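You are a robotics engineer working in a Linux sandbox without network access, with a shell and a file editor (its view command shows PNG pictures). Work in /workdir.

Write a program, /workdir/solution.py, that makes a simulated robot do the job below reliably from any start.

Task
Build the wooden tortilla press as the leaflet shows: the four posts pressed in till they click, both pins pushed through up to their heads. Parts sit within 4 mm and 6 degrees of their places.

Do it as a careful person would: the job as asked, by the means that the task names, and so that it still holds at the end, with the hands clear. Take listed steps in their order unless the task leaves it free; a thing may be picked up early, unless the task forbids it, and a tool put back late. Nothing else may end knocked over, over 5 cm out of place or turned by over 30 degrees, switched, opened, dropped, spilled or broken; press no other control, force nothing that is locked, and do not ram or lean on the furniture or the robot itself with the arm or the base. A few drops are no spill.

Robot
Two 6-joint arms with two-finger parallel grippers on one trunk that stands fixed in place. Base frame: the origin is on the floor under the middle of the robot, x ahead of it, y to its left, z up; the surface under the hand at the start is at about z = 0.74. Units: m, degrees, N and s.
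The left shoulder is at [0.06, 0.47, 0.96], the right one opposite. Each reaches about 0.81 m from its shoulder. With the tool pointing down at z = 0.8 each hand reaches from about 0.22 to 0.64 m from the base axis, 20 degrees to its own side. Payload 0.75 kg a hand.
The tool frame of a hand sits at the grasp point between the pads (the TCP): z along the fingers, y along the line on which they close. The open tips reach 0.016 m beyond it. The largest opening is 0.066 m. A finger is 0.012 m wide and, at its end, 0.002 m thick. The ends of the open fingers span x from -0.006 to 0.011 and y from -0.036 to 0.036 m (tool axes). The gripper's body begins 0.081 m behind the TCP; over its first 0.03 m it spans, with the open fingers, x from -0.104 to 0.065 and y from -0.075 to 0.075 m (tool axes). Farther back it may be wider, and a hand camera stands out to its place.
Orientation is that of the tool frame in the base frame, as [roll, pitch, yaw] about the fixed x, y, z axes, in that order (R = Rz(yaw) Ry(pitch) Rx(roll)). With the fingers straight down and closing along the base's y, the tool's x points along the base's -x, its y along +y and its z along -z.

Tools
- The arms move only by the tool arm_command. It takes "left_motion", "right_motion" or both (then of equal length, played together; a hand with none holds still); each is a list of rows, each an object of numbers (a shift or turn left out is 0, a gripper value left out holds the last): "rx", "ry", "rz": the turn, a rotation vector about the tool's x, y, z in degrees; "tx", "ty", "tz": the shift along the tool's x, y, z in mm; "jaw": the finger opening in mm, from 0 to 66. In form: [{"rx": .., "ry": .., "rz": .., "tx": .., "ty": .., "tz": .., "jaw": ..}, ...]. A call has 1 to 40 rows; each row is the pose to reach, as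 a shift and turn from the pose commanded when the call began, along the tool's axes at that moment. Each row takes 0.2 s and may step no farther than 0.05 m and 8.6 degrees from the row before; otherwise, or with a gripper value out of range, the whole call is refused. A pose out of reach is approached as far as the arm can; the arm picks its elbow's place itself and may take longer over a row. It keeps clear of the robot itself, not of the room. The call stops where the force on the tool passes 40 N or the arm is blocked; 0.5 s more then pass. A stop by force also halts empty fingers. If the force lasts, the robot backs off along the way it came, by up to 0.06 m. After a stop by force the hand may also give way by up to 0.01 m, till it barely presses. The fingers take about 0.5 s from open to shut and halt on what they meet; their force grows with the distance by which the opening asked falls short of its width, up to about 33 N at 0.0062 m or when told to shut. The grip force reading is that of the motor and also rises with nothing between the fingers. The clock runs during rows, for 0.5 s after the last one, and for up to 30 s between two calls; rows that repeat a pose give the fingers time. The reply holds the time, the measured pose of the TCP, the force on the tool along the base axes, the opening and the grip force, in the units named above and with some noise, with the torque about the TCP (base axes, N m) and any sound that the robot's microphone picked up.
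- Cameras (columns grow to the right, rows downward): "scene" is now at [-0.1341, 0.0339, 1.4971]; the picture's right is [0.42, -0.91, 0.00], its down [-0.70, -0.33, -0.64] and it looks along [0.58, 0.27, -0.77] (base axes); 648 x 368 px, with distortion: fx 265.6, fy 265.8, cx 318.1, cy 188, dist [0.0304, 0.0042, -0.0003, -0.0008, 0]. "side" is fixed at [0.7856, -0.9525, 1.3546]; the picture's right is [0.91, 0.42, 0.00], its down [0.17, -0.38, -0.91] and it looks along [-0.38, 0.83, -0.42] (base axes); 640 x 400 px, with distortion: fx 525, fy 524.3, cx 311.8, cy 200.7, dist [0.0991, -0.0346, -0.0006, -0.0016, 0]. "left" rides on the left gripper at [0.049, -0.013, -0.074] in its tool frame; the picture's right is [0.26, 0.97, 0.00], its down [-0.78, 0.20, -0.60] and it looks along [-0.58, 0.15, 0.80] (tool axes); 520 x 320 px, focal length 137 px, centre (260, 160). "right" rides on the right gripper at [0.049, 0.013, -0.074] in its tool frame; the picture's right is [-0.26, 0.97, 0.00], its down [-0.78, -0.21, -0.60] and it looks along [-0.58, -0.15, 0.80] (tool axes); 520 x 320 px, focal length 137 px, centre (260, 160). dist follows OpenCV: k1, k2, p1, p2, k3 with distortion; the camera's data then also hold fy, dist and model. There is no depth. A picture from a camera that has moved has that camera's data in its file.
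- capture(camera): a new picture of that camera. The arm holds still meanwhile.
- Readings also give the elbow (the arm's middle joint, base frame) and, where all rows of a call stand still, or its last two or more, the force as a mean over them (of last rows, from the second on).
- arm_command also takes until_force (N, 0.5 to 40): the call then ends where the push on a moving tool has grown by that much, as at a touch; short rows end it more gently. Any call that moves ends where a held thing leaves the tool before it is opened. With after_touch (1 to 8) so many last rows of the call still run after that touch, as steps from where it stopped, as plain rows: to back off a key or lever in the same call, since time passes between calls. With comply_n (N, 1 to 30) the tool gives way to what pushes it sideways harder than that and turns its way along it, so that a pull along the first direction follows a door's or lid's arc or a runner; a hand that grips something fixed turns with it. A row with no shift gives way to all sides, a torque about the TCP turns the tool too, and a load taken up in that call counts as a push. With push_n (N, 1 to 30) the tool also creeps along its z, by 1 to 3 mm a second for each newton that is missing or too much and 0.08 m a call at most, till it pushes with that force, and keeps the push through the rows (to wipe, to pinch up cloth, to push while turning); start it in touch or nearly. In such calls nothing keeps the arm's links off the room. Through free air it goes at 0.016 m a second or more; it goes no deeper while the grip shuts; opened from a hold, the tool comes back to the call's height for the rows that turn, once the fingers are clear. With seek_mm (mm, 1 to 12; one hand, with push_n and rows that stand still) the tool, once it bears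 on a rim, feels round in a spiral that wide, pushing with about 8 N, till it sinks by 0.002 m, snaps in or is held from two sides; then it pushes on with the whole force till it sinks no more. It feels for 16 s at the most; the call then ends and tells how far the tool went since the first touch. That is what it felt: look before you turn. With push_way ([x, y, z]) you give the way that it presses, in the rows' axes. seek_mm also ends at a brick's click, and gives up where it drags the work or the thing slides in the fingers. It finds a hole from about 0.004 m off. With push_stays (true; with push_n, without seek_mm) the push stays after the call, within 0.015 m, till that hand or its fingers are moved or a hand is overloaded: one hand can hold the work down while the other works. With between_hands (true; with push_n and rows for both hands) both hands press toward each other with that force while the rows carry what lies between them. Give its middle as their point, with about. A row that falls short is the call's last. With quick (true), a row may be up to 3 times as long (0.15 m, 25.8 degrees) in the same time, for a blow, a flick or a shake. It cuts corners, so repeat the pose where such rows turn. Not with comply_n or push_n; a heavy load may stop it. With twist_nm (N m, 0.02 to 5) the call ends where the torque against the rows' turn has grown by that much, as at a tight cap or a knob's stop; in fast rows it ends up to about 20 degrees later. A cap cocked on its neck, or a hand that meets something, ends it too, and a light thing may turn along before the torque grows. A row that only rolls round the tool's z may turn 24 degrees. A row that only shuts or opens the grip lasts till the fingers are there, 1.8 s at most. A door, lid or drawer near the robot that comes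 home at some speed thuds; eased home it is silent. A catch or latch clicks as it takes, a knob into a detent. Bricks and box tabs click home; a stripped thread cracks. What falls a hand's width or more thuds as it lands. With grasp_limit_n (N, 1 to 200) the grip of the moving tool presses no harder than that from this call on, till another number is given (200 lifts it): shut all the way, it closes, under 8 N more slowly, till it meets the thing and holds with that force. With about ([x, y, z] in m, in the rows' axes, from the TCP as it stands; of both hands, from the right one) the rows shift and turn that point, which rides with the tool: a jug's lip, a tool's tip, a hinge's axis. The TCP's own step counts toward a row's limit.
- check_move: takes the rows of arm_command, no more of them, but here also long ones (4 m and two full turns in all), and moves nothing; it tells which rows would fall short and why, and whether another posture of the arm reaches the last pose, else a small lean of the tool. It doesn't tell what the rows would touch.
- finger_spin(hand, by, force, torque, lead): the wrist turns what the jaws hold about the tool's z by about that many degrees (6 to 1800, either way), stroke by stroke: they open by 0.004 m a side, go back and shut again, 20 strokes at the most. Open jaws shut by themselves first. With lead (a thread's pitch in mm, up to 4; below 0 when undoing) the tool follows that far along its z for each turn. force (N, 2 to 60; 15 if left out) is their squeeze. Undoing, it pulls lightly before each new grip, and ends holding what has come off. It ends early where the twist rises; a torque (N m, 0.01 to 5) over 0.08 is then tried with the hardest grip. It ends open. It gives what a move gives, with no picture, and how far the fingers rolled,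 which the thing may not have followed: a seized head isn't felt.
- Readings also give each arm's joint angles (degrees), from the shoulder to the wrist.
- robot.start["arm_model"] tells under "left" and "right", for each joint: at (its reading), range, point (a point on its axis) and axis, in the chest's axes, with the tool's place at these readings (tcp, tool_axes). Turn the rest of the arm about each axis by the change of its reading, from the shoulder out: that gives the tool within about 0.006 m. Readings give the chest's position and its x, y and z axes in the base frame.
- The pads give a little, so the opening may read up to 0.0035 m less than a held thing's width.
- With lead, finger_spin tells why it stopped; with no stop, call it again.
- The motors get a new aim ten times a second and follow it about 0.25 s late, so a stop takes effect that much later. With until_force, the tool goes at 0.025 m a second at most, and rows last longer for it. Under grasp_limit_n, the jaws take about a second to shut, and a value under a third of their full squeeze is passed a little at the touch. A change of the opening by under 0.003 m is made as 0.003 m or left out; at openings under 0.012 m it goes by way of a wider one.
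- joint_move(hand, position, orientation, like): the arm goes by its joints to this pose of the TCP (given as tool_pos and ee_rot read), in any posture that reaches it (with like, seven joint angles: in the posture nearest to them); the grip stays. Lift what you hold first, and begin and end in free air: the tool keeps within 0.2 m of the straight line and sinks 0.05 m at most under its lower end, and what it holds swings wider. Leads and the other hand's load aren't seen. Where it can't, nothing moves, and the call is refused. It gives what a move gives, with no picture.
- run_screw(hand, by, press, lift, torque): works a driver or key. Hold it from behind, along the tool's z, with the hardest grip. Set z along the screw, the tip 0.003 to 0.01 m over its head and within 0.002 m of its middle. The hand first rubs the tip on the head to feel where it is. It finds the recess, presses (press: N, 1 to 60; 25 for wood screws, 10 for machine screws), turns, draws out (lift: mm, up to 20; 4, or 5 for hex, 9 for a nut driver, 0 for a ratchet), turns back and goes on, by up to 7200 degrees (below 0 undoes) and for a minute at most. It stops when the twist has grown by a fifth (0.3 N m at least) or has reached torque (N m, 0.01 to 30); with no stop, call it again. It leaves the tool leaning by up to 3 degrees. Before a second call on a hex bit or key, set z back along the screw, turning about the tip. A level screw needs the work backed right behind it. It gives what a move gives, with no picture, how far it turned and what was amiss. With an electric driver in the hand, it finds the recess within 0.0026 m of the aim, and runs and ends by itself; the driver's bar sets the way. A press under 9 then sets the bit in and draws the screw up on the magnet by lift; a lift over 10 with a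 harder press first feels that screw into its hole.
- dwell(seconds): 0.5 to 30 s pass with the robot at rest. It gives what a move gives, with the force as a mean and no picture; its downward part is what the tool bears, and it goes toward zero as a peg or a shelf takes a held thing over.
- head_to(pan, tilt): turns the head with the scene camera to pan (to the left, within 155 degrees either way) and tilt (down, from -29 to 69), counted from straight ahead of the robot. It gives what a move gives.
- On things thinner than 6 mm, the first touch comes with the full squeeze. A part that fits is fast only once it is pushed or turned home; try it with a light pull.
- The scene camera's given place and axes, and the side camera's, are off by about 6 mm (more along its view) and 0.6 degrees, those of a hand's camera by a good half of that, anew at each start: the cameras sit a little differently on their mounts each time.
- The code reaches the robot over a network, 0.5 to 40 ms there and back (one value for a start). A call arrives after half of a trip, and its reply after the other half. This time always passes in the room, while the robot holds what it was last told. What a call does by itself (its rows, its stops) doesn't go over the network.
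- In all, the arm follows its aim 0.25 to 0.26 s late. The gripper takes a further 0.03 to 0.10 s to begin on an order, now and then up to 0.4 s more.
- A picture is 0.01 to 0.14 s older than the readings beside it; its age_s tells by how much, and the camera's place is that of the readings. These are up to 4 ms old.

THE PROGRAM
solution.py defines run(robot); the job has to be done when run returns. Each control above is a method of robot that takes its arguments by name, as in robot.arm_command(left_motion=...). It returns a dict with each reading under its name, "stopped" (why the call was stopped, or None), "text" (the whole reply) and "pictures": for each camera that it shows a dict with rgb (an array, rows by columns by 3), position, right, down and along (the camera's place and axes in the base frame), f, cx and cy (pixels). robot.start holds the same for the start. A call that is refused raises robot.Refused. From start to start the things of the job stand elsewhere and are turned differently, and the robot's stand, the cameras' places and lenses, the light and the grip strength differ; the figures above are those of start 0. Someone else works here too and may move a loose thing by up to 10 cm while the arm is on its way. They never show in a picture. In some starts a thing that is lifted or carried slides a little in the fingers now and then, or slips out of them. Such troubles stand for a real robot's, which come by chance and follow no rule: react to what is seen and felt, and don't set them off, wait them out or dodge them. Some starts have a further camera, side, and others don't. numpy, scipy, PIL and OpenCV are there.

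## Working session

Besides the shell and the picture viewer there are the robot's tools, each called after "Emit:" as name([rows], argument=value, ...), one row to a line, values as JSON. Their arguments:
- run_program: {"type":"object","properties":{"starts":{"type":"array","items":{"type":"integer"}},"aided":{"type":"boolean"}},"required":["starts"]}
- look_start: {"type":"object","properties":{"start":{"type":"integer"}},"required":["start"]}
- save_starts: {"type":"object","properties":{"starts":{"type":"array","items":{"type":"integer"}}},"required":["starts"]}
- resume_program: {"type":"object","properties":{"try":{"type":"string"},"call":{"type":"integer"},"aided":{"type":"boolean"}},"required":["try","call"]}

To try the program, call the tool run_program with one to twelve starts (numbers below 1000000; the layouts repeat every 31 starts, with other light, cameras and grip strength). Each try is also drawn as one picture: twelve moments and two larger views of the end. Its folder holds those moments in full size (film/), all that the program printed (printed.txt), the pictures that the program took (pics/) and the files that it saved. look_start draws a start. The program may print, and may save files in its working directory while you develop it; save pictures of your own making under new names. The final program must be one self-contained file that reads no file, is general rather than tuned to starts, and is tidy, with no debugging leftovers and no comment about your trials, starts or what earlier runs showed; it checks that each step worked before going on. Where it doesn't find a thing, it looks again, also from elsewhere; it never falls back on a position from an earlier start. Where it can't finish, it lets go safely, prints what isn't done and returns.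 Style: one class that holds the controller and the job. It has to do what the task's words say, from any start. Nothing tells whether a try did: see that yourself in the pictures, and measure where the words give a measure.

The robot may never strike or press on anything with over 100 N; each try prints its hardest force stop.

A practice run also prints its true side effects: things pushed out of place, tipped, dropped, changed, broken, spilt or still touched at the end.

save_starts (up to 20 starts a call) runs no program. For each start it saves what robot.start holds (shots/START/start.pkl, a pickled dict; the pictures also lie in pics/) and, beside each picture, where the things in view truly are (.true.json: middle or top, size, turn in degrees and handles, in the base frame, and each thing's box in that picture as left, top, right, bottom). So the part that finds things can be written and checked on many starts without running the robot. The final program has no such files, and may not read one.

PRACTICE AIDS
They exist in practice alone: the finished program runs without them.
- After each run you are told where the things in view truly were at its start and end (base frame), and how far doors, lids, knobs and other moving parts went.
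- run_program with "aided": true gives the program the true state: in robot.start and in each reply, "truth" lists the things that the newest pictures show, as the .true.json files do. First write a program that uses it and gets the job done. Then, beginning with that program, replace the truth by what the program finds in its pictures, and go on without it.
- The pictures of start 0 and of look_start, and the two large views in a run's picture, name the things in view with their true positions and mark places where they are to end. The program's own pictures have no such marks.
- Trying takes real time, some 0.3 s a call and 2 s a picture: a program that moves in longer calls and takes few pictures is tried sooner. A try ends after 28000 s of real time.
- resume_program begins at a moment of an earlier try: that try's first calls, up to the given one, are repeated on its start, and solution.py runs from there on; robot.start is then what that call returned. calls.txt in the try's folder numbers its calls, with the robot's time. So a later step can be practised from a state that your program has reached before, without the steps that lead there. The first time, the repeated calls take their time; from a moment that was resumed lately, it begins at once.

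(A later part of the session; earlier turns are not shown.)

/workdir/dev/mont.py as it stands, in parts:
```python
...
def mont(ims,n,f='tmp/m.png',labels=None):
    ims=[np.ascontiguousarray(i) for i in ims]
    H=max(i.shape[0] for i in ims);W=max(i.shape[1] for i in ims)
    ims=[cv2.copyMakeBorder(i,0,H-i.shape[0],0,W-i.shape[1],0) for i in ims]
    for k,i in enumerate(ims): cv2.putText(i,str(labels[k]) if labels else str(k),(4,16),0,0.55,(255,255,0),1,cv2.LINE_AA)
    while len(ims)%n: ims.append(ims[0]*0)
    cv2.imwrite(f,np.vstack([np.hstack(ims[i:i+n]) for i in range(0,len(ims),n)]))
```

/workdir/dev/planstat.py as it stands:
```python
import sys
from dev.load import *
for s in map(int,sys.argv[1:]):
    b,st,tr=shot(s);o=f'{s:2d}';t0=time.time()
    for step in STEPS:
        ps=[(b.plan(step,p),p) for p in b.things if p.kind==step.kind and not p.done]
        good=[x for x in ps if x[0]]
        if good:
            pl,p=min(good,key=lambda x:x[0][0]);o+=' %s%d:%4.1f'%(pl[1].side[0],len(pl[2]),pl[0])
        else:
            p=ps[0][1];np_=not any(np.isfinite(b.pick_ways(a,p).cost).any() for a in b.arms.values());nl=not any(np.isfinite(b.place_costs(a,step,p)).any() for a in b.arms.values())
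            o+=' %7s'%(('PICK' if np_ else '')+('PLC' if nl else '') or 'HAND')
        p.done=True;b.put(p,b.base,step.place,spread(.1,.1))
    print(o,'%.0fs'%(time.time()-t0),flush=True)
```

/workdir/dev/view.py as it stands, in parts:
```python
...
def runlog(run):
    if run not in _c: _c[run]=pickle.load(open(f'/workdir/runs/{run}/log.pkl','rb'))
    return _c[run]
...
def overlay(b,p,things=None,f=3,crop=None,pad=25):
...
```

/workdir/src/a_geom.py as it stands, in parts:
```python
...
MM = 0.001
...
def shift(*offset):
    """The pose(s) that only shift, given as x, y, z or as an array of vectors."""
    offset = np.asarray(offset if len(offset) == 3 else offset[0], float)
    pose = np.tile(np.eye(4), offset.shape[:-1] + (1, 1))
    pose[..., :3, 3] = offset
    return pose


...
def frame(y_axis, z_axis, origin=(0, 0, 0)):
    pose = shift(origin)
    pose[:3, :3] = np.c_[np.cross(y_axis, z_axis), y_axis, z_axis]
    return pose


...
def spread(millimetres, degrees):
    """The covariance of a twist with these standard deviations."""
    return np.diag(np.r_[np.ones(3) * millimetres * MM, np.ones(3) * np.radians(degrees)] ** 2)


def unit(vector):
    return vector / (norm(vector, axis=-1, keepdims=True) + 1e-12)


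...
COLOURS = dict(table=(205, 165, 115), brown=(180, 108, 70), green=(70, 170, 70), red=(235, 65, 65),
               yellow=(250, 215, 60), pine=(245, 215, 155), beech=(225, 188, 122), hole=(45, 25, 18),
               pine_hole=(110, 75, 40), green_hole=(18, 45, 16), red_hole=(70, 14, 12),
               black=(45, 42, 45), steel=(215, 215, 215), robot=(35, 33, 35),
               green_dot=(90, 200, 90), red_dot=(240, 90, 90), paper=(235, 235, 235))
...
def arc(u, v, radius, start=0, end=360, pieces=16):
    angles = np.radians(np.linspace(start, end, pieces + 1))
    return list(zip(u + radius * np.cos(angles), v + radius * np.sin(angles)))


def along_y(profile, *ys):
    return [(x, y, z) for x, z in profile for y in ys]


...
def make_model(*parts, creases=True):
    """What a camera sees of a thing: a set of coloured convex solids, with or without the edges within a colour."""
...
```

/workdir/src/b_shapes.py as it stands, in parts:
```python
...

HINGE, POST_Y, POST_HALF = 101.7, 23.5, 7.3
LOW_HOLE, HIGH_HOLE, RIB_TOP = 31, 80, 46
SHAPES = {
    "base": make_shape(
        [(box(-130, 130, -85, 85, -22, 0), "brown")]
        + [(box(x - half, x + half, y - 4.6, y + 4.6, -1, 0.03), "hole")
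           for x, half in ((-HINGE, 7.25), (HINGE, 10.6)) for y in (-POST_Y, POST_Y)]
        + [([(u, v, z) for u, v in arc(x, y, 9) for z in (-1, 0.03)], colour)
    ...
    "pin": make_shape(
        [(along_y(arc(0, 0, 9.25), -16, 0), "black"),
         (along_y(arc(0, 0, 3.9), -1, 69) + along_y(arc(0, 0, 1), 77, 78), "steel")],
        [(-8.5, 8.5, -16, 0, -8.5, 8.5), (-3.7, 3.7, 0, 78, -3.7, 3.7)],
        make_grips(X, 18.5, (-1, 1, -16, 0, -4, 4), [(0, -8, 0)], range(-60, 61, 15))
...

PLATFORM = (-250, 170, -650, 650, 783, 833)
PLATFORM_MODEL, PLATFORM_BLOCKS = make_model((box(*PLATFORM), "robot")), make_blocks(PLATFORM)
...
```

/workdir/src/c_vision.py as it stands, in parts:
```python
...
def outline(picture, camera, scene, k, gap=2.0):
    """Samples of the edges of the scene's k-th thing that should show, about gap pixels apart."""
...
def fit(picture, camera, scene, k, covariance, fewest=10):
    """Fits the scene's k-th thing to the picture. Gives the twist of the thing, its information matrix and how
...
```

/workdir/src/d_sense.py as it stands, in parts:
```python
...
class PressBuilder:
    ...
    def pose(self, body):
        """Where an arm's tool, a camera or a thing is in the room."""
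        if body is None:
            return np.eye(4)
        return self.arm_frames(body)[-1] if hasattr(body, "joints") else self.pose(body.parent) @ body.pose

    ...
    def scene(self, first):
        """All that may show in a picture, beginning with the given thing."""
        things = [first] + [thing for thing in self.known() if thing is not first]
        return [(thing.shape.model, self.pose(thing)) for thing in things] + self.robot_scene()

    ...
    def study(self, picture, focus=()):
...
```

View /workdir/start0/pics/000_scene.png

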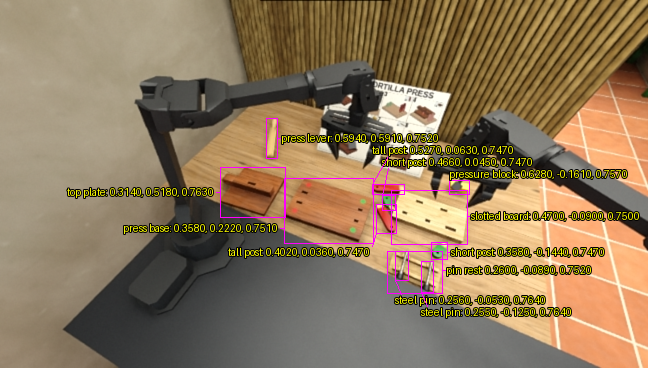

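```bash
cd /workdir && cat dev/ba.py dev/models.py dev/shares.py dev/mont.py; cat shots/0/pics/000_scene.true.json | head -c 1500; ls runs/011_start7 runs/011_start7/pics | head -50
```

```text
import pickle,sys,json; sys.path.insert(0,'.')
from dev.fit1 import *; from dev.xlib import pose; from dev.mont import mont
import dev.vis1 as V
np.set_printoptions(suppress=True,linewidth=200)
PAR=dict(sxg=102,sxr=102,swg=7,swr=11,sy=23.5,sh=4.5,dx=102,dy=60,dr=9,pt=16,px0=85,px1=85,rx=82,rw=15,ph=31,pr=15,phx=102,hr=4.3,bs=15,bw=5,bx=0,
 h1=31,h2=80,r1=15,t1=6.5,t2=10.5,tt=4,tl=16,tl2=16,pw=15,pth=7.5,phr=4.3,bh=22,bl=30,bb=15,lr=12,ll=160,lw=15,lhx=0,lhr=4.3,lh0=10,lh1=11.5,le=234,hl=16,hd=9.5,sr=3.8,tip=68,tipr=1,pl=78,
 ax=70,ay=30,aw=15,ah=5,b1x=0,b2x=-70,b1w=7.5,cx1=40,cx2=-40,cy=35,cw=11.5,rz=6,ry0=-18,ry1=27,rwd=4,rh=20,rl=60,hz=31)
def build(g):
    g=NS(**g)
    def post(h,tw,tl,mat):
        return [(along_y(arc(0,h,g.pw,0,180,8)+[(-g.pw,0),(g.pw,0)],-g.pth,g.pth),mat),(box(-tw,tw,-g.tt,g.tt,-tl,0.5),'pine'),(along_y(arc(0,h+(g.hz-31),g.phr,0,360,12),-g.pth-.03,g.pth+.03),'hole')]
    return {
'press base':[(box(-130,130,-85,85,-22,0),'brown'),
  *[(box(x-w,x+w,y-g.sh,y+g.sh,-1,.03),'hole') for x,w in((-g.sxg,g.swg),(g.sxr,g.swr)) for y in(-g.sy,g.sy)],
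  *[(disc(x,y,g.dr,0),c) for x,c in((-g.dx,'gdot'),(g.dx,'rdot')) for y in(-g.dy,g.dy)]],
'top plate':[(box(-85,85,-85,85,0,g.pt),'brown'),(along_y(arc(-g.phx,g.ph,g.pr,90,270,8)+[(g.rx,g.ph-g.pr),(g.rx,g.ph+g.pr)],-g.rw,g.rw),'brown'),
  (box(g.bx-g.bs,g.bx+g.bs,-g.bw,g.bw,45,g.ph+g.pr+.03),'hole'),(along_y(arc(-g.px0-17,g.px1-54,g.hr,0,360,12),-g.rw-.03,g.rw+.03),'hole')],
'short post':post(g.h1,g.t1,g.tl,'green'),'tall post':post(g.h2,g.t2,g.tl2,'red'),
'pressure block':[(box(-g.bl,g.bl,-g.bb,g.bb,22-g.bh,22),'yellow'),(box(-14,14,-4,4,-12,22.5-g.bh),'pine')],
'press lever':[(along_y(arc(0,0,g.lr,-90,90,8)+[(-g.ll,g.lr),(-g.ll,-g.lr)],-g.lw,g.lw),'beech'),
  ([(x,a,b) for x,r in((-159,g.lh0),(-220,g.lh1),(4-g.le,9),(-g.le,4)) for a,b in arc(0,0,r)],'beech'),(along_y(arc(g.lhx,0,g.lhr,0,360,12),-g.lw-.03,g.lw+.03),'hole')],
'steel pin':[(along_y(arc(0,0,g.hd),-g.hl,0),'black'),(along_y(arc(0,0,g.sr),-1,g.tip)+along_y(arc(0,0,g.tipr),g.pl-1,g.pl),'steel')],
'slotted board':[(box(-110,110,-60,60,-20,0),'pine'),*[(box(x-w,x+w,y-g.ah,y+g.ah,-1,.03),'pinehole') for x,y,w in((g.b2x,-g.ay,g.b1w),(g.b1x,-g.ay,g.b1w),(g.ax,-g.ay,g.aw),(g.cx2,g.cy,g.cw),(g.cx1,g.cy,g.cw))]],
'pin rest':[(box(-70,70,-35,35,0,g.rz),'beech'),*[(box(-g.rl,g.rl,y-g.rwd,y+g.rwd,g.rz-1,g.rh),'beech') for y in(g.ry0,g.ry1)]],
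}
def sens(par):
    """models and d(edge sample)/d(par)"""
    B=build(par);M={n:model(*b) for n,b in B.items()};S={}
    D=[build({**par,k:par[k]+1}) for k in par]
    for n,b in B.items():
        rows=[]
        for j,(pts,_) in enumerate(b):
            pts=np.array(pts,float);dp=np.array([np.array(d[n][j][0],float)-pts for d in D]);E=M[n].solids[j].edges
            for e in E:
                v=pts-e[:3]*1000;t=v@e[3:6];on=np.linalg.norm(v-t[:,None]*e[3:6],axis=1)<0.01
                a=np.where(on&(t>0),t,1e9).argmin();c=np.where(on&(t<0),-t,1e9).argmin();f=t[a]/(t[a]-t[c])
                rows.append(dp[:,a]*(1-f)+dp[:,c]*f)
        S[n]=np.array(rows)/1000
    return M,S
def bundle(views,things,par,iters=(3,2,2,1.5,1.5,1.5),maxd=0.3,free6=()):
    keys=list(par);p0=np.array([par[k] for k in keys],float);nv,nt,npar=len(views),len(things),len(keys)
    T0=[t[1].copy() for t in things]
    for R in iters:
        M,S=sens(par);scene=[(M[n],P) for n,P in things];N=6*nv+6*nt+npar;H=np.zeros((N,N));b=np.zeros(N);allr=[]
        for v,(h,p,r,C) in enumerate(views):
            sc=scene+fingers(C@inv(MOUNT(h)),r[h+'_gripper_width'])
            for k,(n,P) in enumerate(things):
                if np.linalg.norm(P[:3,3]-C[:3,3])>maxd: continue
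                e=outline(p,C,sc,k)
                if len(e.P)<5: continue
                d,st=match(p,e,R);A=inv(C)@P;Pc=tf(A,e.P);J=np.zeros((len(d),N));Jc=jac(p,Pc,e.n);g=Jc[:,:3]@A[:3,:3]
                J[:,6*v:6*v+6]=Jc;J[:,6*nv+6*k:6*nv+6*k+6]=np.c_[g,np.cross(e.P,g)];J[:,-npar:]=np.einsum('nc,npc->np',g,S[n][e.i])
                w=np.clip(st/0.15,0,1)**2*(st>0.03)/(1+(d/(0.5*R))**2)**2/0.4**2;H+=J.T@(J*w[:,None]);b+=J.T@(w*d);allr+=list(d[st>.05])
        for k,(n,P) in enumerate(things):
            Rr=P[:3,:3];W=np.zeros((6,6));W[:3,:3]=Rr.T@np.diag([.0005,.0005,.0002]).__pow__(1)@Rr
            W=np.zeros((6,6));W[:3,:3]=Rr.T@np.diag(np.array([.001,.001,.0001])**-2.)@Rr;W[3:,3:]=Rr.T@np.diag(np.array([.0005,.0005,.007])**-2.)@Rr
            s=slice(6*nv+6*k,6*nv+6*k+6);H[s,s]+=W;b[s]-=W@untwist(inv(T0[k])@P)
        H[np.arange(6*nv),np.arange(6*nv)]+=np.tile([1e4]*3+[1e3]*3,nv);H[-npar:,-npar:]+=np.eye(npar)/2**2
        x=np.linalg.solve(H,b)
        views=[(h,p,r,C@inv(twist(x[6*v:6*v+6]))) for v,(h,p,r,C) in enumerate(views)]
        things=[(n,P@twist(x[6*nv+6*k:6*nv+6*k+6])) for k,(n,P) in enumerate(things)];par={k:par[k]+x[N-npar+i] for i,k in enumerate(keys)}
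        print(R,'median |res|',np.median(np.abs(allr)).round(3))
    sd=np.sqrt(np.diag(np.linalg.inv(H)))[-npar:]
    print(' '.join(f'{k}={par[k]:.2f}({s:.2f})' for k,s in zip(keys,sd)))
    return views,things,par
if __name__=='__main__':
    views=pickle.load(open('tmp/cams6.pkl','rb'))
    th=[t for t in json.load(open('shots/3/pics/000_scene.true.json'))['things'] if t['name'] in MOD]
    things=[(t['name'],truth_pose(t)) for t in th]
    views,things,par=bundle(views,things,PAR,(5,4,3,2,2,1.5,1.5,1.5))
    pickle.dump((views,things,par),open('tmp/ba6.pkl','wb'))
    for (n,P),t in zip(things,th): print(n,((P-truth_pose(t))[:3,3]*1000).round(1),np.degrees(untwist(inv(truth_pose(t))@P)[3:]).round(2))
from dev.vis1 import *
def post(h,tw,mat):
    return model((along_y(arc(0,h,15,0,180,8)+[(-15,0),(15,0)],-7.5,7.5),mat),
      (box(-tw,tw,-4,4,-16,0.5),'pine'),(along_y(arc(0,h,4.3,0,360,12),-7.53,7.53),'hole'))
def finger(sg):
    return model(([(x,sg*y,z) for x,y,z in [(-7,-1,17),(7,-1,17),(-7,3,17),(7,3,17),(-30,-1,-81),(30,-1,-81),(-30,45,-81),(30,45,-81),(-12,35,-35),(12,35,-35)]],'finger'))
MOD={
'press base':model((box(-130,130,-85,85,-22,0),'brown'),
  *[(box(x-w,x+w,y-4.5,y+4.5,-1,.03),'hole') for x,w in((-102,7),(102,11)) for y in(-23.5,23.5)],
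  *[(disc(x,y,9,0),c) for x,c in((-102,'gdot'),(102,'rdot')) for y in(-60,60)]),
'top plate':model((box(-85,85,-85,85,0,16),'brown'),(along_y(arc(-102,31,15,90,270,8)+[(85,16),(85,46)],-15,15),'brown'),
  (box(-15,15,-5,5,45,46.03),'hole'),(along_y(arc(-102,31,4.3,0,360,12),-15.03,15.03),'hole')),
'short post':post(31,6.5,'green'),'tall post':post(80,10.5,'red'),
'pressure block':model((box(-30,30,-15,15,0,22),'yellow'),(box(-14,14,-4,4,-12,.5),'pine')),
'press lever':model((along_y(arc(0,0,12,-90,90,8)+[(-160,12),(-160,-12)],-15,15),'beech'),
  ([(x,a,b) for x,r in((-159,10),(-220,11.5),(-230,9),(-234,4)) for a,b in arc(0,0,r)],'beech'),(along_y(arc(0,0,4.3,0,360,12),-15.03,15.03),'hole')),
'steel pin':model((along_y(arc(0,0,9.5),-16,0),'black'),(along_y(arc(0,0,3.8),-1,68)+along_y(arc(0,0,1),77,78),'steel')),
'slotted board':model((box(-110,110,-60,60,-20,0),'pine'),*[(box(x-w,x+w,y-5,y+5,-1,.03),'pinehole') for x,y,w in((-65,-28,7.5),(-5,-28,7.5),(65,-28,15),(-35,32,11.5),(35,32,11.5))]),
'pin rest':model((box(-70,70,-35,35,0,6),'beech'),*[(box(-60,60,y-4,y+4,5,20),'beech') for y in(-20,20)]),
}
FING=[finger(1),finger(-1)]
from dev.xlib import T,Rz,Rx,Ry
def truth_pose(t,flip=1):
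    n=t['name'];m=MOD[n];R=Rz(t['yaw'])
    if t['tilt']==90: R=R@Rx(90*flip)
    return T(R,np.array(t['centre'])-R@m.mid)
def mount(h):
    sg=1 if h=='left' else -1
    return None
def fingers(G,w): return [(FING[0],G@T(p=[0,w/2,0])),(FING[1],G@T(p=[0,-w/2,0]))]
from dev.view import *
import collections
D=collections.defaultdict(list)
for run in sys.argv[1:]:
    for n in runlog(run)['snaps']:
        b,p,foc=at(run,n);b.study(p,foc)
        if n<6: continue
        for t in b.known():
            sc=b.scene(t);C=b.pose(p['camera']);r=fit(p,C,sc,0,spread(.5,.5))
            if r and r.count>25:
                D[t.kind].append(r.share)
                if t.parent is None:
                    sc[0]=(sc[0][0],shift(.03,-.035,0)@sc[0][1]@turn(Z,20));r=fit(p,C,sc,0,b.freedom(t))
                    if r and r.count>25: D[t.kind+' wrong'].append(r.share)
for k in sorted(D): print('%18s'%k,len(D[k]),np.percentile(D[k],[0,5,25,50,75,95,100]))
import cv2,numpy as np
def mont(ims,n,f='tmp/m.png',labels=None):
    ims=[np.ascontiguousarray(i) for i in ims]
    H=max(i.shape[0] for i in ims);W=max(i.shape[1] for i in ims)
    ims=[cv2.copyMakeBorder(i,0,H-i.shape[0],0,W-i.shape[1],0) for i in ims]
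    for k,i in enumerate(ims): cv2.putText(i,str(labels[k]) if labels else str(k),(4,16),0,0.55,(255,255,0),1,cv2.LINE_AA)
    while len(ims)%n: ims.append(ims[0]*0)
    cv2.imwrite(f,np.vstack([np.hstack(ims[i:i+n]) for i in range(0,len(ims),n)]))
{"time_s": 0.0, "things": [{"name": "press base", "centre": [0.358, 0.222, 0.751], "size": [0.26, 0.17, 0.022], "yaw": 93.0, "tilt": 0, "foot_top_z": [0.74, 0.762], "box": [284, 178, 373, 243]}, {"name": "top plate", "centre": [0.314, 0.518, 0.763], "size": [0.202, 0.17, 0.046], "yaw": -85.0, "tilt": 0, "foot_top_z": [0.74, 0.786], "box": [220, 167, 285, 217]}, {"name": "pressure block", "centre": [0.628, -0.161, 0.757], "size": [0.06, 0.03, 0.034], "yaw": 95.0, "tilt": 0, "foot_top_z": [0.74, 0.773], "box": [449, 180, 469, 194]}, {"name": "press lever", "centre": [0.594, 0.591, 0.752], "size": [0.246, 0.03, 0.024], "yaw": -154.0, "tilt": 0, "foot_top_z": [0.74, 0.764], "box": [266, 118, 277, 158]}, {"name": "steel pin", "centre": [0.256, -0.053, 0.764], "size": [0.019, 0.094, 0.019], "yaw": -90.0, "tilt": 14, "foot_top_z": [0.752, 0.775], "box": [395, 251, 408, 280]}, {"name": "steel pin", "centre": [0.255, -0.125, 0.764], "size": [0.019, 0.094, 0.019], "yaw": -90.0, "tilt": 14, "foot_top_z": [0.752, 0.775], "box": [421, 261, 433, 292]}, {"name": "short post", "centre": [0.466, 0.045, 0.747], "size": [0.03, 0.015, 0.062], "yaw": 132.0, "tilt": 90, "foot_top_z": [0.74, 0.755], "box": [382, 195, 395, 210]}, {"name": "short post", "centre": [0.358, -0.144, 0.747], "size": [0.03, 0.015, 0.062], "yaw": -112.0, "tilt": 90, "foot_top_z": [0.74, 0.755], "box": [431, 242, 447, 259]}, {"name": "tall post", "centre": [0.527, 0.063, 0.747], "size": [0.03, 0.015, 0.111], "yaw": -158.0, "runs/011_start7:
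calls.txt
film
film.png
log.pkl
log.txt
pics
printed.txt
solution.py

runs/011_start7/pics:
000_left.json
000_left.png
000_right.json
000_right.png
000_scene.json
000_scene.png
000_side.json
000_side.png
003_scene.json
003_scene.png
005_left.json
005_left.png
008_left.json
008_left.png
011_left.json
011_left.png
013_right.json
013_right.png
016_right.json
016_right.png
018_right.json
018_right.png
023_right.json
023_right.png
025_right.json
025_right.png
032_right.json
032_right.png
036_right.json
036_right.png
039_left.json
039_left.png
041_left.json
041_left.png
048_right.json
048_right.png
049_left.json
049_left.png
053_left.json
```

```bash
cd /workdir && cat > tmp/pins.py <<'E'
from dev.view import *
ims=[];lab=[]
for run in ('011_start7','011_start3','011_start28','010_start7','010_start28'):
    best=[]
    for n in runlog(run)['snaps']:
        S,foc,cam=runlog(run)['snaps'][n]
        if cam not in('left','right'): continue
        b,p,foc=at(run,n)
        for i,t in enumerate(b.things):
            if t.kind=='pin':
                e=outline(p,b.pose(p['camera']),b.scene(t),0);best.append((len(e.pixels),n,i))
    for c,n,i in sorted(best)[::-1][:2]:
        b,p,foc=at(run,n);b.study(p,foc);t=b.things[i]
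        e=outline(p,b.pose(p['camera']),b.scene(t),0)
        im=overlay(b,p,[t],4,(100,100));ims.append(im);lab.append(f'{run}:{n} {c}')
mont(ims[:8],4,labels=lab)
E
./py tmp/pins.py; (./py dev/planstat.py $(seq 0 15) > tmp/ps0.txt &  ./py dev/planstat.py $(seq 16 30) > tmp/ps1.txt; wait); cat tmp/ps0.txt tmp/ps1.txt
```

```text
 0 r2: 3.9 l2:10.6 r2: 6.0 l3: 8.2 l1: 5.8 l1: 2.5    PICK l1: 1.8 l1: 3.0 11s
 1 r2: 3.9 l3:10.6 r2: 5.7 r2: 7.1 l1: 6.6 l1: 3.9 r2: 5.5 l1: 2.4 r1: 2.8 10s
 2 l3:10.5    PICK r2: 4.3    PICK l1: 5.9 l1: 2.5 l1: 1.0 l1: 1.7 l1: 2.8 8s
 3 l2:11.6    HAND r2: 4.3 r2: 5.1 l1: 5.9 l1: 2.8 r1: 2.0 l1: 1.7 r1: 2.7 9s
 4 r2: 4.2    PICK r2: 4.7 r2: 8.6 l1: 5.8 r1: 4.1    PICK l1: 1.7 r1: 2.6 5s
 5 r2: 3.9 r2: 3.9 l2:10.4    PICK l1: 5.9 l1: 2.8 r2: 6.1 l1: 1.7 l1: 2.9 5s
 6 l2: 8.0    PICK r2: 4.3    PICK l1: 5.8 l1: 3.2    PICK l1: 1.7 l1: 4.8 5s
 7 r2: 3.9 r2: 4.7 r2: 4.7 r2: 7.1 l1: 5.8 l1: 2.6 r2: 7.8 l1: 1.9 l1: 3.7 10s
 8 r2: 3.9 l1:11.2 r2: 4.6 l2: 4.8 l1: 5.8 l1: 2.8 l1: 4.2 l1: 1.7 r1: 2.9 5s
 9 r2: 3.9    PICK l3: 9.1 l3:10.8 l1: 5.8 l1: 2.5 r2: 5.3 l1: 1.8 l1: 2.7 5s
10 r2: 3.9    PICK r2: 4.4 r2: 4.4 l1: 5.8 r2: 5.0 l1: 2.4 l1: 1.7 r2: 5.5 5s
11 r2: 4.0    HAND r2: 4.3    PICK l1: 5.8 l1: 2.9 r2: 5.5 l1: 1.7 r1: 2.8 8s
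12 r3:14.6    PICK r2: 4.3 l2: 4.3 l1: 5.9 r1: 4.0 r1: 1.7 l1: 1.7 r1: 2.8 8s
13 r2: 3.9 r2: 6.9 r2: 4.3 l3: 8.5 l1: 5.8 l1: 2.6 l1: 3.2 l1: 1.8 l1: 2.6 9s
14 r2: 5.8 l3: 9.3 r2: 4.3 l2: 4.9 l1: 5.8 r1: 3.9 r1: 1.8 l1: 1.7 r1: 2.9 9s
15 l3:10.5    PICK r2: 4.3 r2: 4.3 l1: 5.8 l1: 2.5 r2: 5.6 l1: 1.7 r1: 2.9 6s
16 l3: 9.4    PICK r2: 4.6 r2: 5.0 l1: 5.8 l1: 3.3 r1: 1.9 l1: 1.8 r1: 2.7 11s
17    PICK    PICK r2: 3.8 r2: 4.3 l1: 5.8 l1: 3.2    PICK l1: 2.5 r2: 5.0 5s
18    HAND    PICK r2: 4.3 r2: 4.3 l1: 5.8 l1: 2.7 r2: 5.8 l1: 1.8 l1: 2.9 7s
19 r2: 3.9 l3:10.6 r2: 4.7 l3: 8.5 l1: 5.8 l1: 2.5    PICK l1: 2.1 l1: 2.6 12s
20 l3: 7.7    PICK l1:11.2    PICK l1: 5.8 l1: 2.6 l1: 2.7 l1: 1.7 l1: 3.0 6s
21 l3:10.5    PICK    PICK    PICK l1: 5.8 l1: 2.6 r2: 5.2 l1: 1.7 l1: 3.0 6s
22 r2: 5.5 l2: 7.5 r2: 4.3    PICK l1: 5.8 l1: 5.5    HAND l1: 2.5 l1: 3.6 6s
23 r2: 3.9 l3:10.2 r2: 5.1 r2: 6.7 l1: 5.8 l1: 3.1 r2: 5.3 l1: 1.7 r1: 2.8 9s
24 l3:10.6    PICK r2: 4.3 l3: 7.5 l1: 5.8 l1: 2.5 r2: 6.5 l1: 1.7 l1: 2.5 8s
25 r2: 5.2    PICK r2: 4.3    PICK l1: 5.8 r1: 4.1 r1: 4.0 l1: 1.7 l1: 4.0 5s
26 r2: 3.9    PICK r2: 4.4 r2: 5.5 l1: 5.8 l1: 2.6 r2: 6.2 l1: 1.7 l1: 3.0 7s
27 r2: 3.9 l3:10.6 r2: 7.6    PICK l1: 5.8 l1: 2.5 l1: 1.0 l1: 1.7 l1: 2.6 7s
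28 r2: 3.9 r2: 6.9 r2: 4.3 r2: 5.2 l1: 5.8 r1: 2.5 r1: 1.3 l1: 1.7 r2: 5.0 6s
29 r2: 3.9 r2: 6.2 r2: 4.3 l3: 8.5 l1: 5.8 l1: 2.8 l1: 1.2 l1: 1.8 l1: 2.8 8s
30 r2: 3.9    PICK r2: 4.3 l2: 8.3 l1: 5.8 l1: 2.8 l1: 2.4 l1: 1.7 r1: 3.3 5s
```

View /workdir/tmp/m.png

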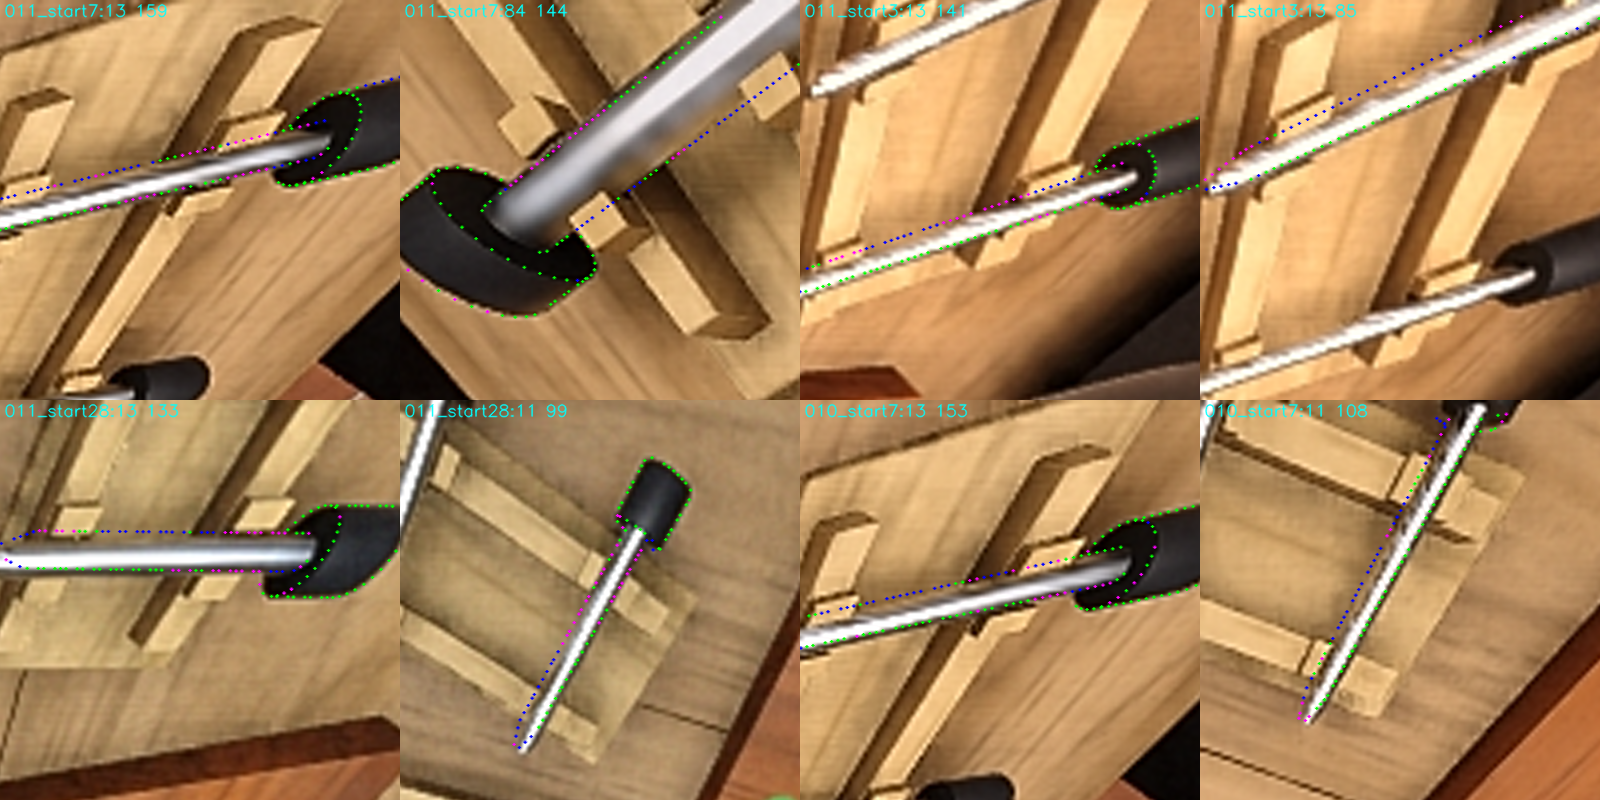

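```bash
cd /workdir && cat > tmp/pinfit.py <<'E'
# grid over pin appearance parameters
from dev.view import *
import itertools
cases=[]
for run in ('011_start7','011_start3','011_start28','010_start7','010_start28','010_start3'):
    for n in runlog(run)['snaps']:
        S,foc,cam=runlog(run)['snaps'][n]
        if cam not in('left','right'): continue
        b,p,foc=at(run,n);st=False
        for i,t in enumerate(b.things):
            if t.kind=='pin':
                e=outline(p,b.pose(p['camera']),b.scene(t),0)
                if len(e.pixels)>45:
                    if not st: b.study(p,foc);st=True
                    cases.append((p,b.pose(p['camera']),b.scene(t)))
print(len(cases))
def model(r,up,hr,hl,col):
    COLOURS['steel']=col
    return make_model((along_y(arc(0,0,hr),-hl,0),'black'),(along_y(arc(0,up,r),-1,69)+along_y(arc(0,up/3,.9),77,78),'steel'))
def score(*a):
    m=model(*a);o=[]
    for p,C,sc in cases:
        P=sc[0][1];z=unit(Z-P[:3,1]*P[2,1]);P=frame(P[:3,1],z,P[:3,3])
        r=fit(p,C,[(m,P)]+sc[1:],0,spread((1.5,1.5,.6),(1,1,1.5)))
        if r: o.append(r.share)
    return np.mean(o),np.percentile(o,10)
W=(215,215,215)
for a in [(3.9,0,9.25,16,W),(3.2,.8,9.25,16,W),(2.6,1.4,9.25,16,W),(2.2,1.4,9.25,16,W),(2.2,1.8,9.25,16,W),(2.6,1,9.25,16,W),(2.6,1.4,9,16,W),(2.6,1.4,8.75,16,W),(2.6,1.4,9,15,W),(2.6,1.4,9,16,(225,225,232)),(2.6,1.4,9,16,(170,170,178))]: print(a,np.round(score(*a),3))
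E
./py tmp/pinfit.py; grep -h -o '"name": "steel pin"[^}]*' shots/0/pics/000_scene.true.json; grep -n "heard" runs/011_start*/log.txt | cut -c1-250 | head
```

```text
65
(3.9, 0, 9.25, 16, (215, 215, 215)) [0.5 0.4]
(3.2, 0.8, 9.25, 16, (215, 215, 215)) [0.5 0.4]
(2.6, 1.4, 9.25, 16, (215, 215, 215)) [0.6 0.4]
(2.2, 1.4, 9.25, 16, (215, 215, 215)) [0.7 0.5]
(2.2, 1.8, 9.25, 16, (215, 215, 215)) [0.7 0.5]
(2.6, 1, 9.25, 16, (215, 215, 215)) [0.6 0.4]
(2.6, 1.4, 9, 16, (215, 215, 215)) [0.6 0.4]
(2.6, 1.4, 8.75, 16, (215, 215, 215)) [0.6 0.4]
(2.6, 1.4, 9, 15, (215, 215, 215)) [0.6 0.4]
(2.6, 1.4, 9, 16, (225, 225, 232)) [0.6 0.4]
(2.6, 1.4, 9, 16, (170, 170, 178)) [0.6 0.4]
"name": "steel pin", "centre": [0.256, -0.053, 0.764], "size": [0.019, 0.094, 0.019], "yaw": -90.0, "tilt": 14, "foot_top_z": [0.752, 0.775], "box": [395, 251, 408, 280]
"name": "steel pin", "centre": [0.255, -0.125, 0.764], "size": [0.019, 0.094, 0.019], "yaw": -90.0, "tilt": 14, "foot_top_z": [0.752, 0.775], "box": [421, 261, 433, 292]
runs/011_start28/log.txt:54: 57    82    !! arm_command stopped in row 10 (left hand): it sank and bears again, or is held from two sides; the commanded pose is now the measured one ['heard: snap']
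runs/011_start28/log.txt:123:108   141    !! arm_command None ['heard: snap']
```

```bash
cd /workdir && sed -i 's/^for a in \[.*$/for a in [(2.6,1.4,9.25,16,W),(2.2,1.4,9.25,16,W),(2.2,1.8,9.25,16,W),(1.9,1.6,9.25,16,W),(1.6,1.6,9.25,16,W),(1.9,2.1,9.25,16,W),(1.9,1.1,9.25,16,W),(2,1.6,9.5,16,W),(2,1.6,9.25,16,W),(2,1.6,9,16,W),(2,1.6,9.25,15,W),(2,1.6,9.25,16,(255,255,255)),(2,1.6,9.25,16,(250,235,215))]: print(a,"%.3f %.3f"%score(*a))/' tmp/pinfit.py && ./py tmp/pinfit.py
```

```text
65
(2.6, 1.4, 9.25, 16, (215, 215, 215)) 0.598 0.433
(2.2, 1.4, 9.25, 16, (215, 215, 215)) 0.709 0.489
(2.2, 1.8, 9.25, 16, (215, 215, 215)) 0.704 0.486
(1.9, 1.6, 9.25, 16, (215, 215, 215)) 0.760 0.577
(1.6, 1.6, 9.25, 16, (215, 215, 215)) 0.708 0.545
(1.9, 2.1, 9.25, 16, (215, 215, 215)) 0.737 0.527
(1.9, 1.1, 9.25, 16, (215, 215, 215)) 0.761 0.589
(2, 1.6, 9.5, 16, (215, 215, 215)) 0.732 0.534
(2, 1.6, 9.25, 16, (215, 215, 215)) 0.748 0.541
(2, 1.6, 9, 16, (215, 215, 215)) 0.752 0.527
(2, 1.6, 9.25, 15, (215, 215, 215)) 0.753 0.518
(2, 1.6, 9.25, 16, (255, 255, 255)) 0.761 0.525
(2, 1.6, 9.25, 16, (250, 235, 215)) 0.764 0.545
```

```bash
cd /workdir && python3 - <<'E'
import re
p='src/b_shapes.py';s=open(p).read()
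s=s.replace('''        [(along_y(arc(0, 0, 9.25), -16, 0), "black"),
         (along_y(arc(0, 0, 3.9), -1, 69) + along_y(arc(0, 0, 1), 77, 78), "steel")],
''','''        pin_parts(0, 0),
''')
s=s.replace('''HINGE, POST_Y, POST_HALF =''','''def pin_parts(x, z):
    """Of a pin's shaft only the shine shows, which lies off its axis by x and z."""
    return [(along_y(arc(0, 0, 9.2), -15.7, 0), "black"),
            (along_y(arc(x, z, 1.95), -1, 70) + along_y(arc(x / 3, z / 3, 0.9), 77, 78), "steel")]


HINGE, POST_Y, POST_HALF =''')
s=s.replace('''PLATFORM = (-250''','''PIN_MODELS = [make_model(*pin_parts(x, z)) for x, z in arc(0, 0, 1.3, pieces=12)[:12]]


def shown(shape, pose):
    """The model of a shape and its pose. The shine on a pin stays on top however the pin is rolled."""
    if shape is SHAPES["pin"]:
        return PIN_MODELS[round(np.degrees(np.arctan2(pose[2, 2], pose[2, 0])) / 30) % 12], pose
    return shape.model, pose


PLATFORM = (-250''')
s=s.replace("steel=(215, 215, 215)","steel=(240, 235, 228)")
open(p,'w').write(s)
p='src/a_geom.py';s=open(p).read()
s=s.replace("steel=(215, 215, 215)","steel=(240, 235, 228)")
open(p,'w').write(s)
p='src/d_sense.py';s=open(p).read()
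s=s.replace("(thing.shape.model, self.pose(thing))","shown(thing.shape, self.pose(thing))")
open(p,'w').write(s)
E
cat > src/bb_steps.py <<'E'


def make_step(name, kind, place, way, hover, rim, tilt, sight, host="base", short=0):
    """A part's place on its host and the way it goes in; from how far off it starts and where its lead meets the
    rim; how well a tilted hand does for it and how much it matters to see its lead; and by how much it is first
    left short of its place."""
    place = shift(np.array(place) * MM)
    return Record(name=name, kind=kind, host=host, place=place, entered=shift(-way * short * MM) @ place, way=way,
                  hover=hover * MM, rim=rim * MM, tilt=tilt, sight=sight, short=short * MM)


STEPS = (
    [make_step(f"{colour} post {n + 1}", kind, (x, y, 0), -Z, 45, 16, 25, 1.5)
     for colour, kind, x in (("green", "short post", -HINGE), ("red", "tall post", HINGE))
     for n, y in enumerate((-POST_Y, POST_Y))]
    + [make_step("top plate", "plate", (0, 0, 0), -Z, 110, 30, 40, 0),
       make_step("pin of the plate", "pin", (-HINGE, -POST_Y - POST_HALF, LOW_HOLE), Y, 55, 36, 45, 2, short=42),
       make_step("pressure block", "block", (0, 0, RIB_TOP), -Z, 45, 12, 35, 1, host="plate"),
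       make_step("lever", "lever", (HINGE, 0, HIGH_HOLE), -Z, 55, 27, 40, 0),
       make_step("pin of the lever", "pin", (HINGE, -POST_Y - POST_HALF, HIGH_HOLE), Y, 55, 36, 45, 2, short=42)])
E
grep -n "leaflet" -r src | head -3; ls runs/005_start24/pics | head -30
```

```text
src/b_shapes.py:110:    "leaflet": make_shape(
000_left.json
000_left.png
000_right.json
000_right.png
000_scene.json
000_scene.png
000_side.json
000_side.png
002_left.json
002_left.png
004_left.json
004_left.png
007_left.json
007_left.png
009_left.json
009_left.png
011_left.json
011_left.png
013_left.json
013_left.png
015_left.json
015_left.png
```

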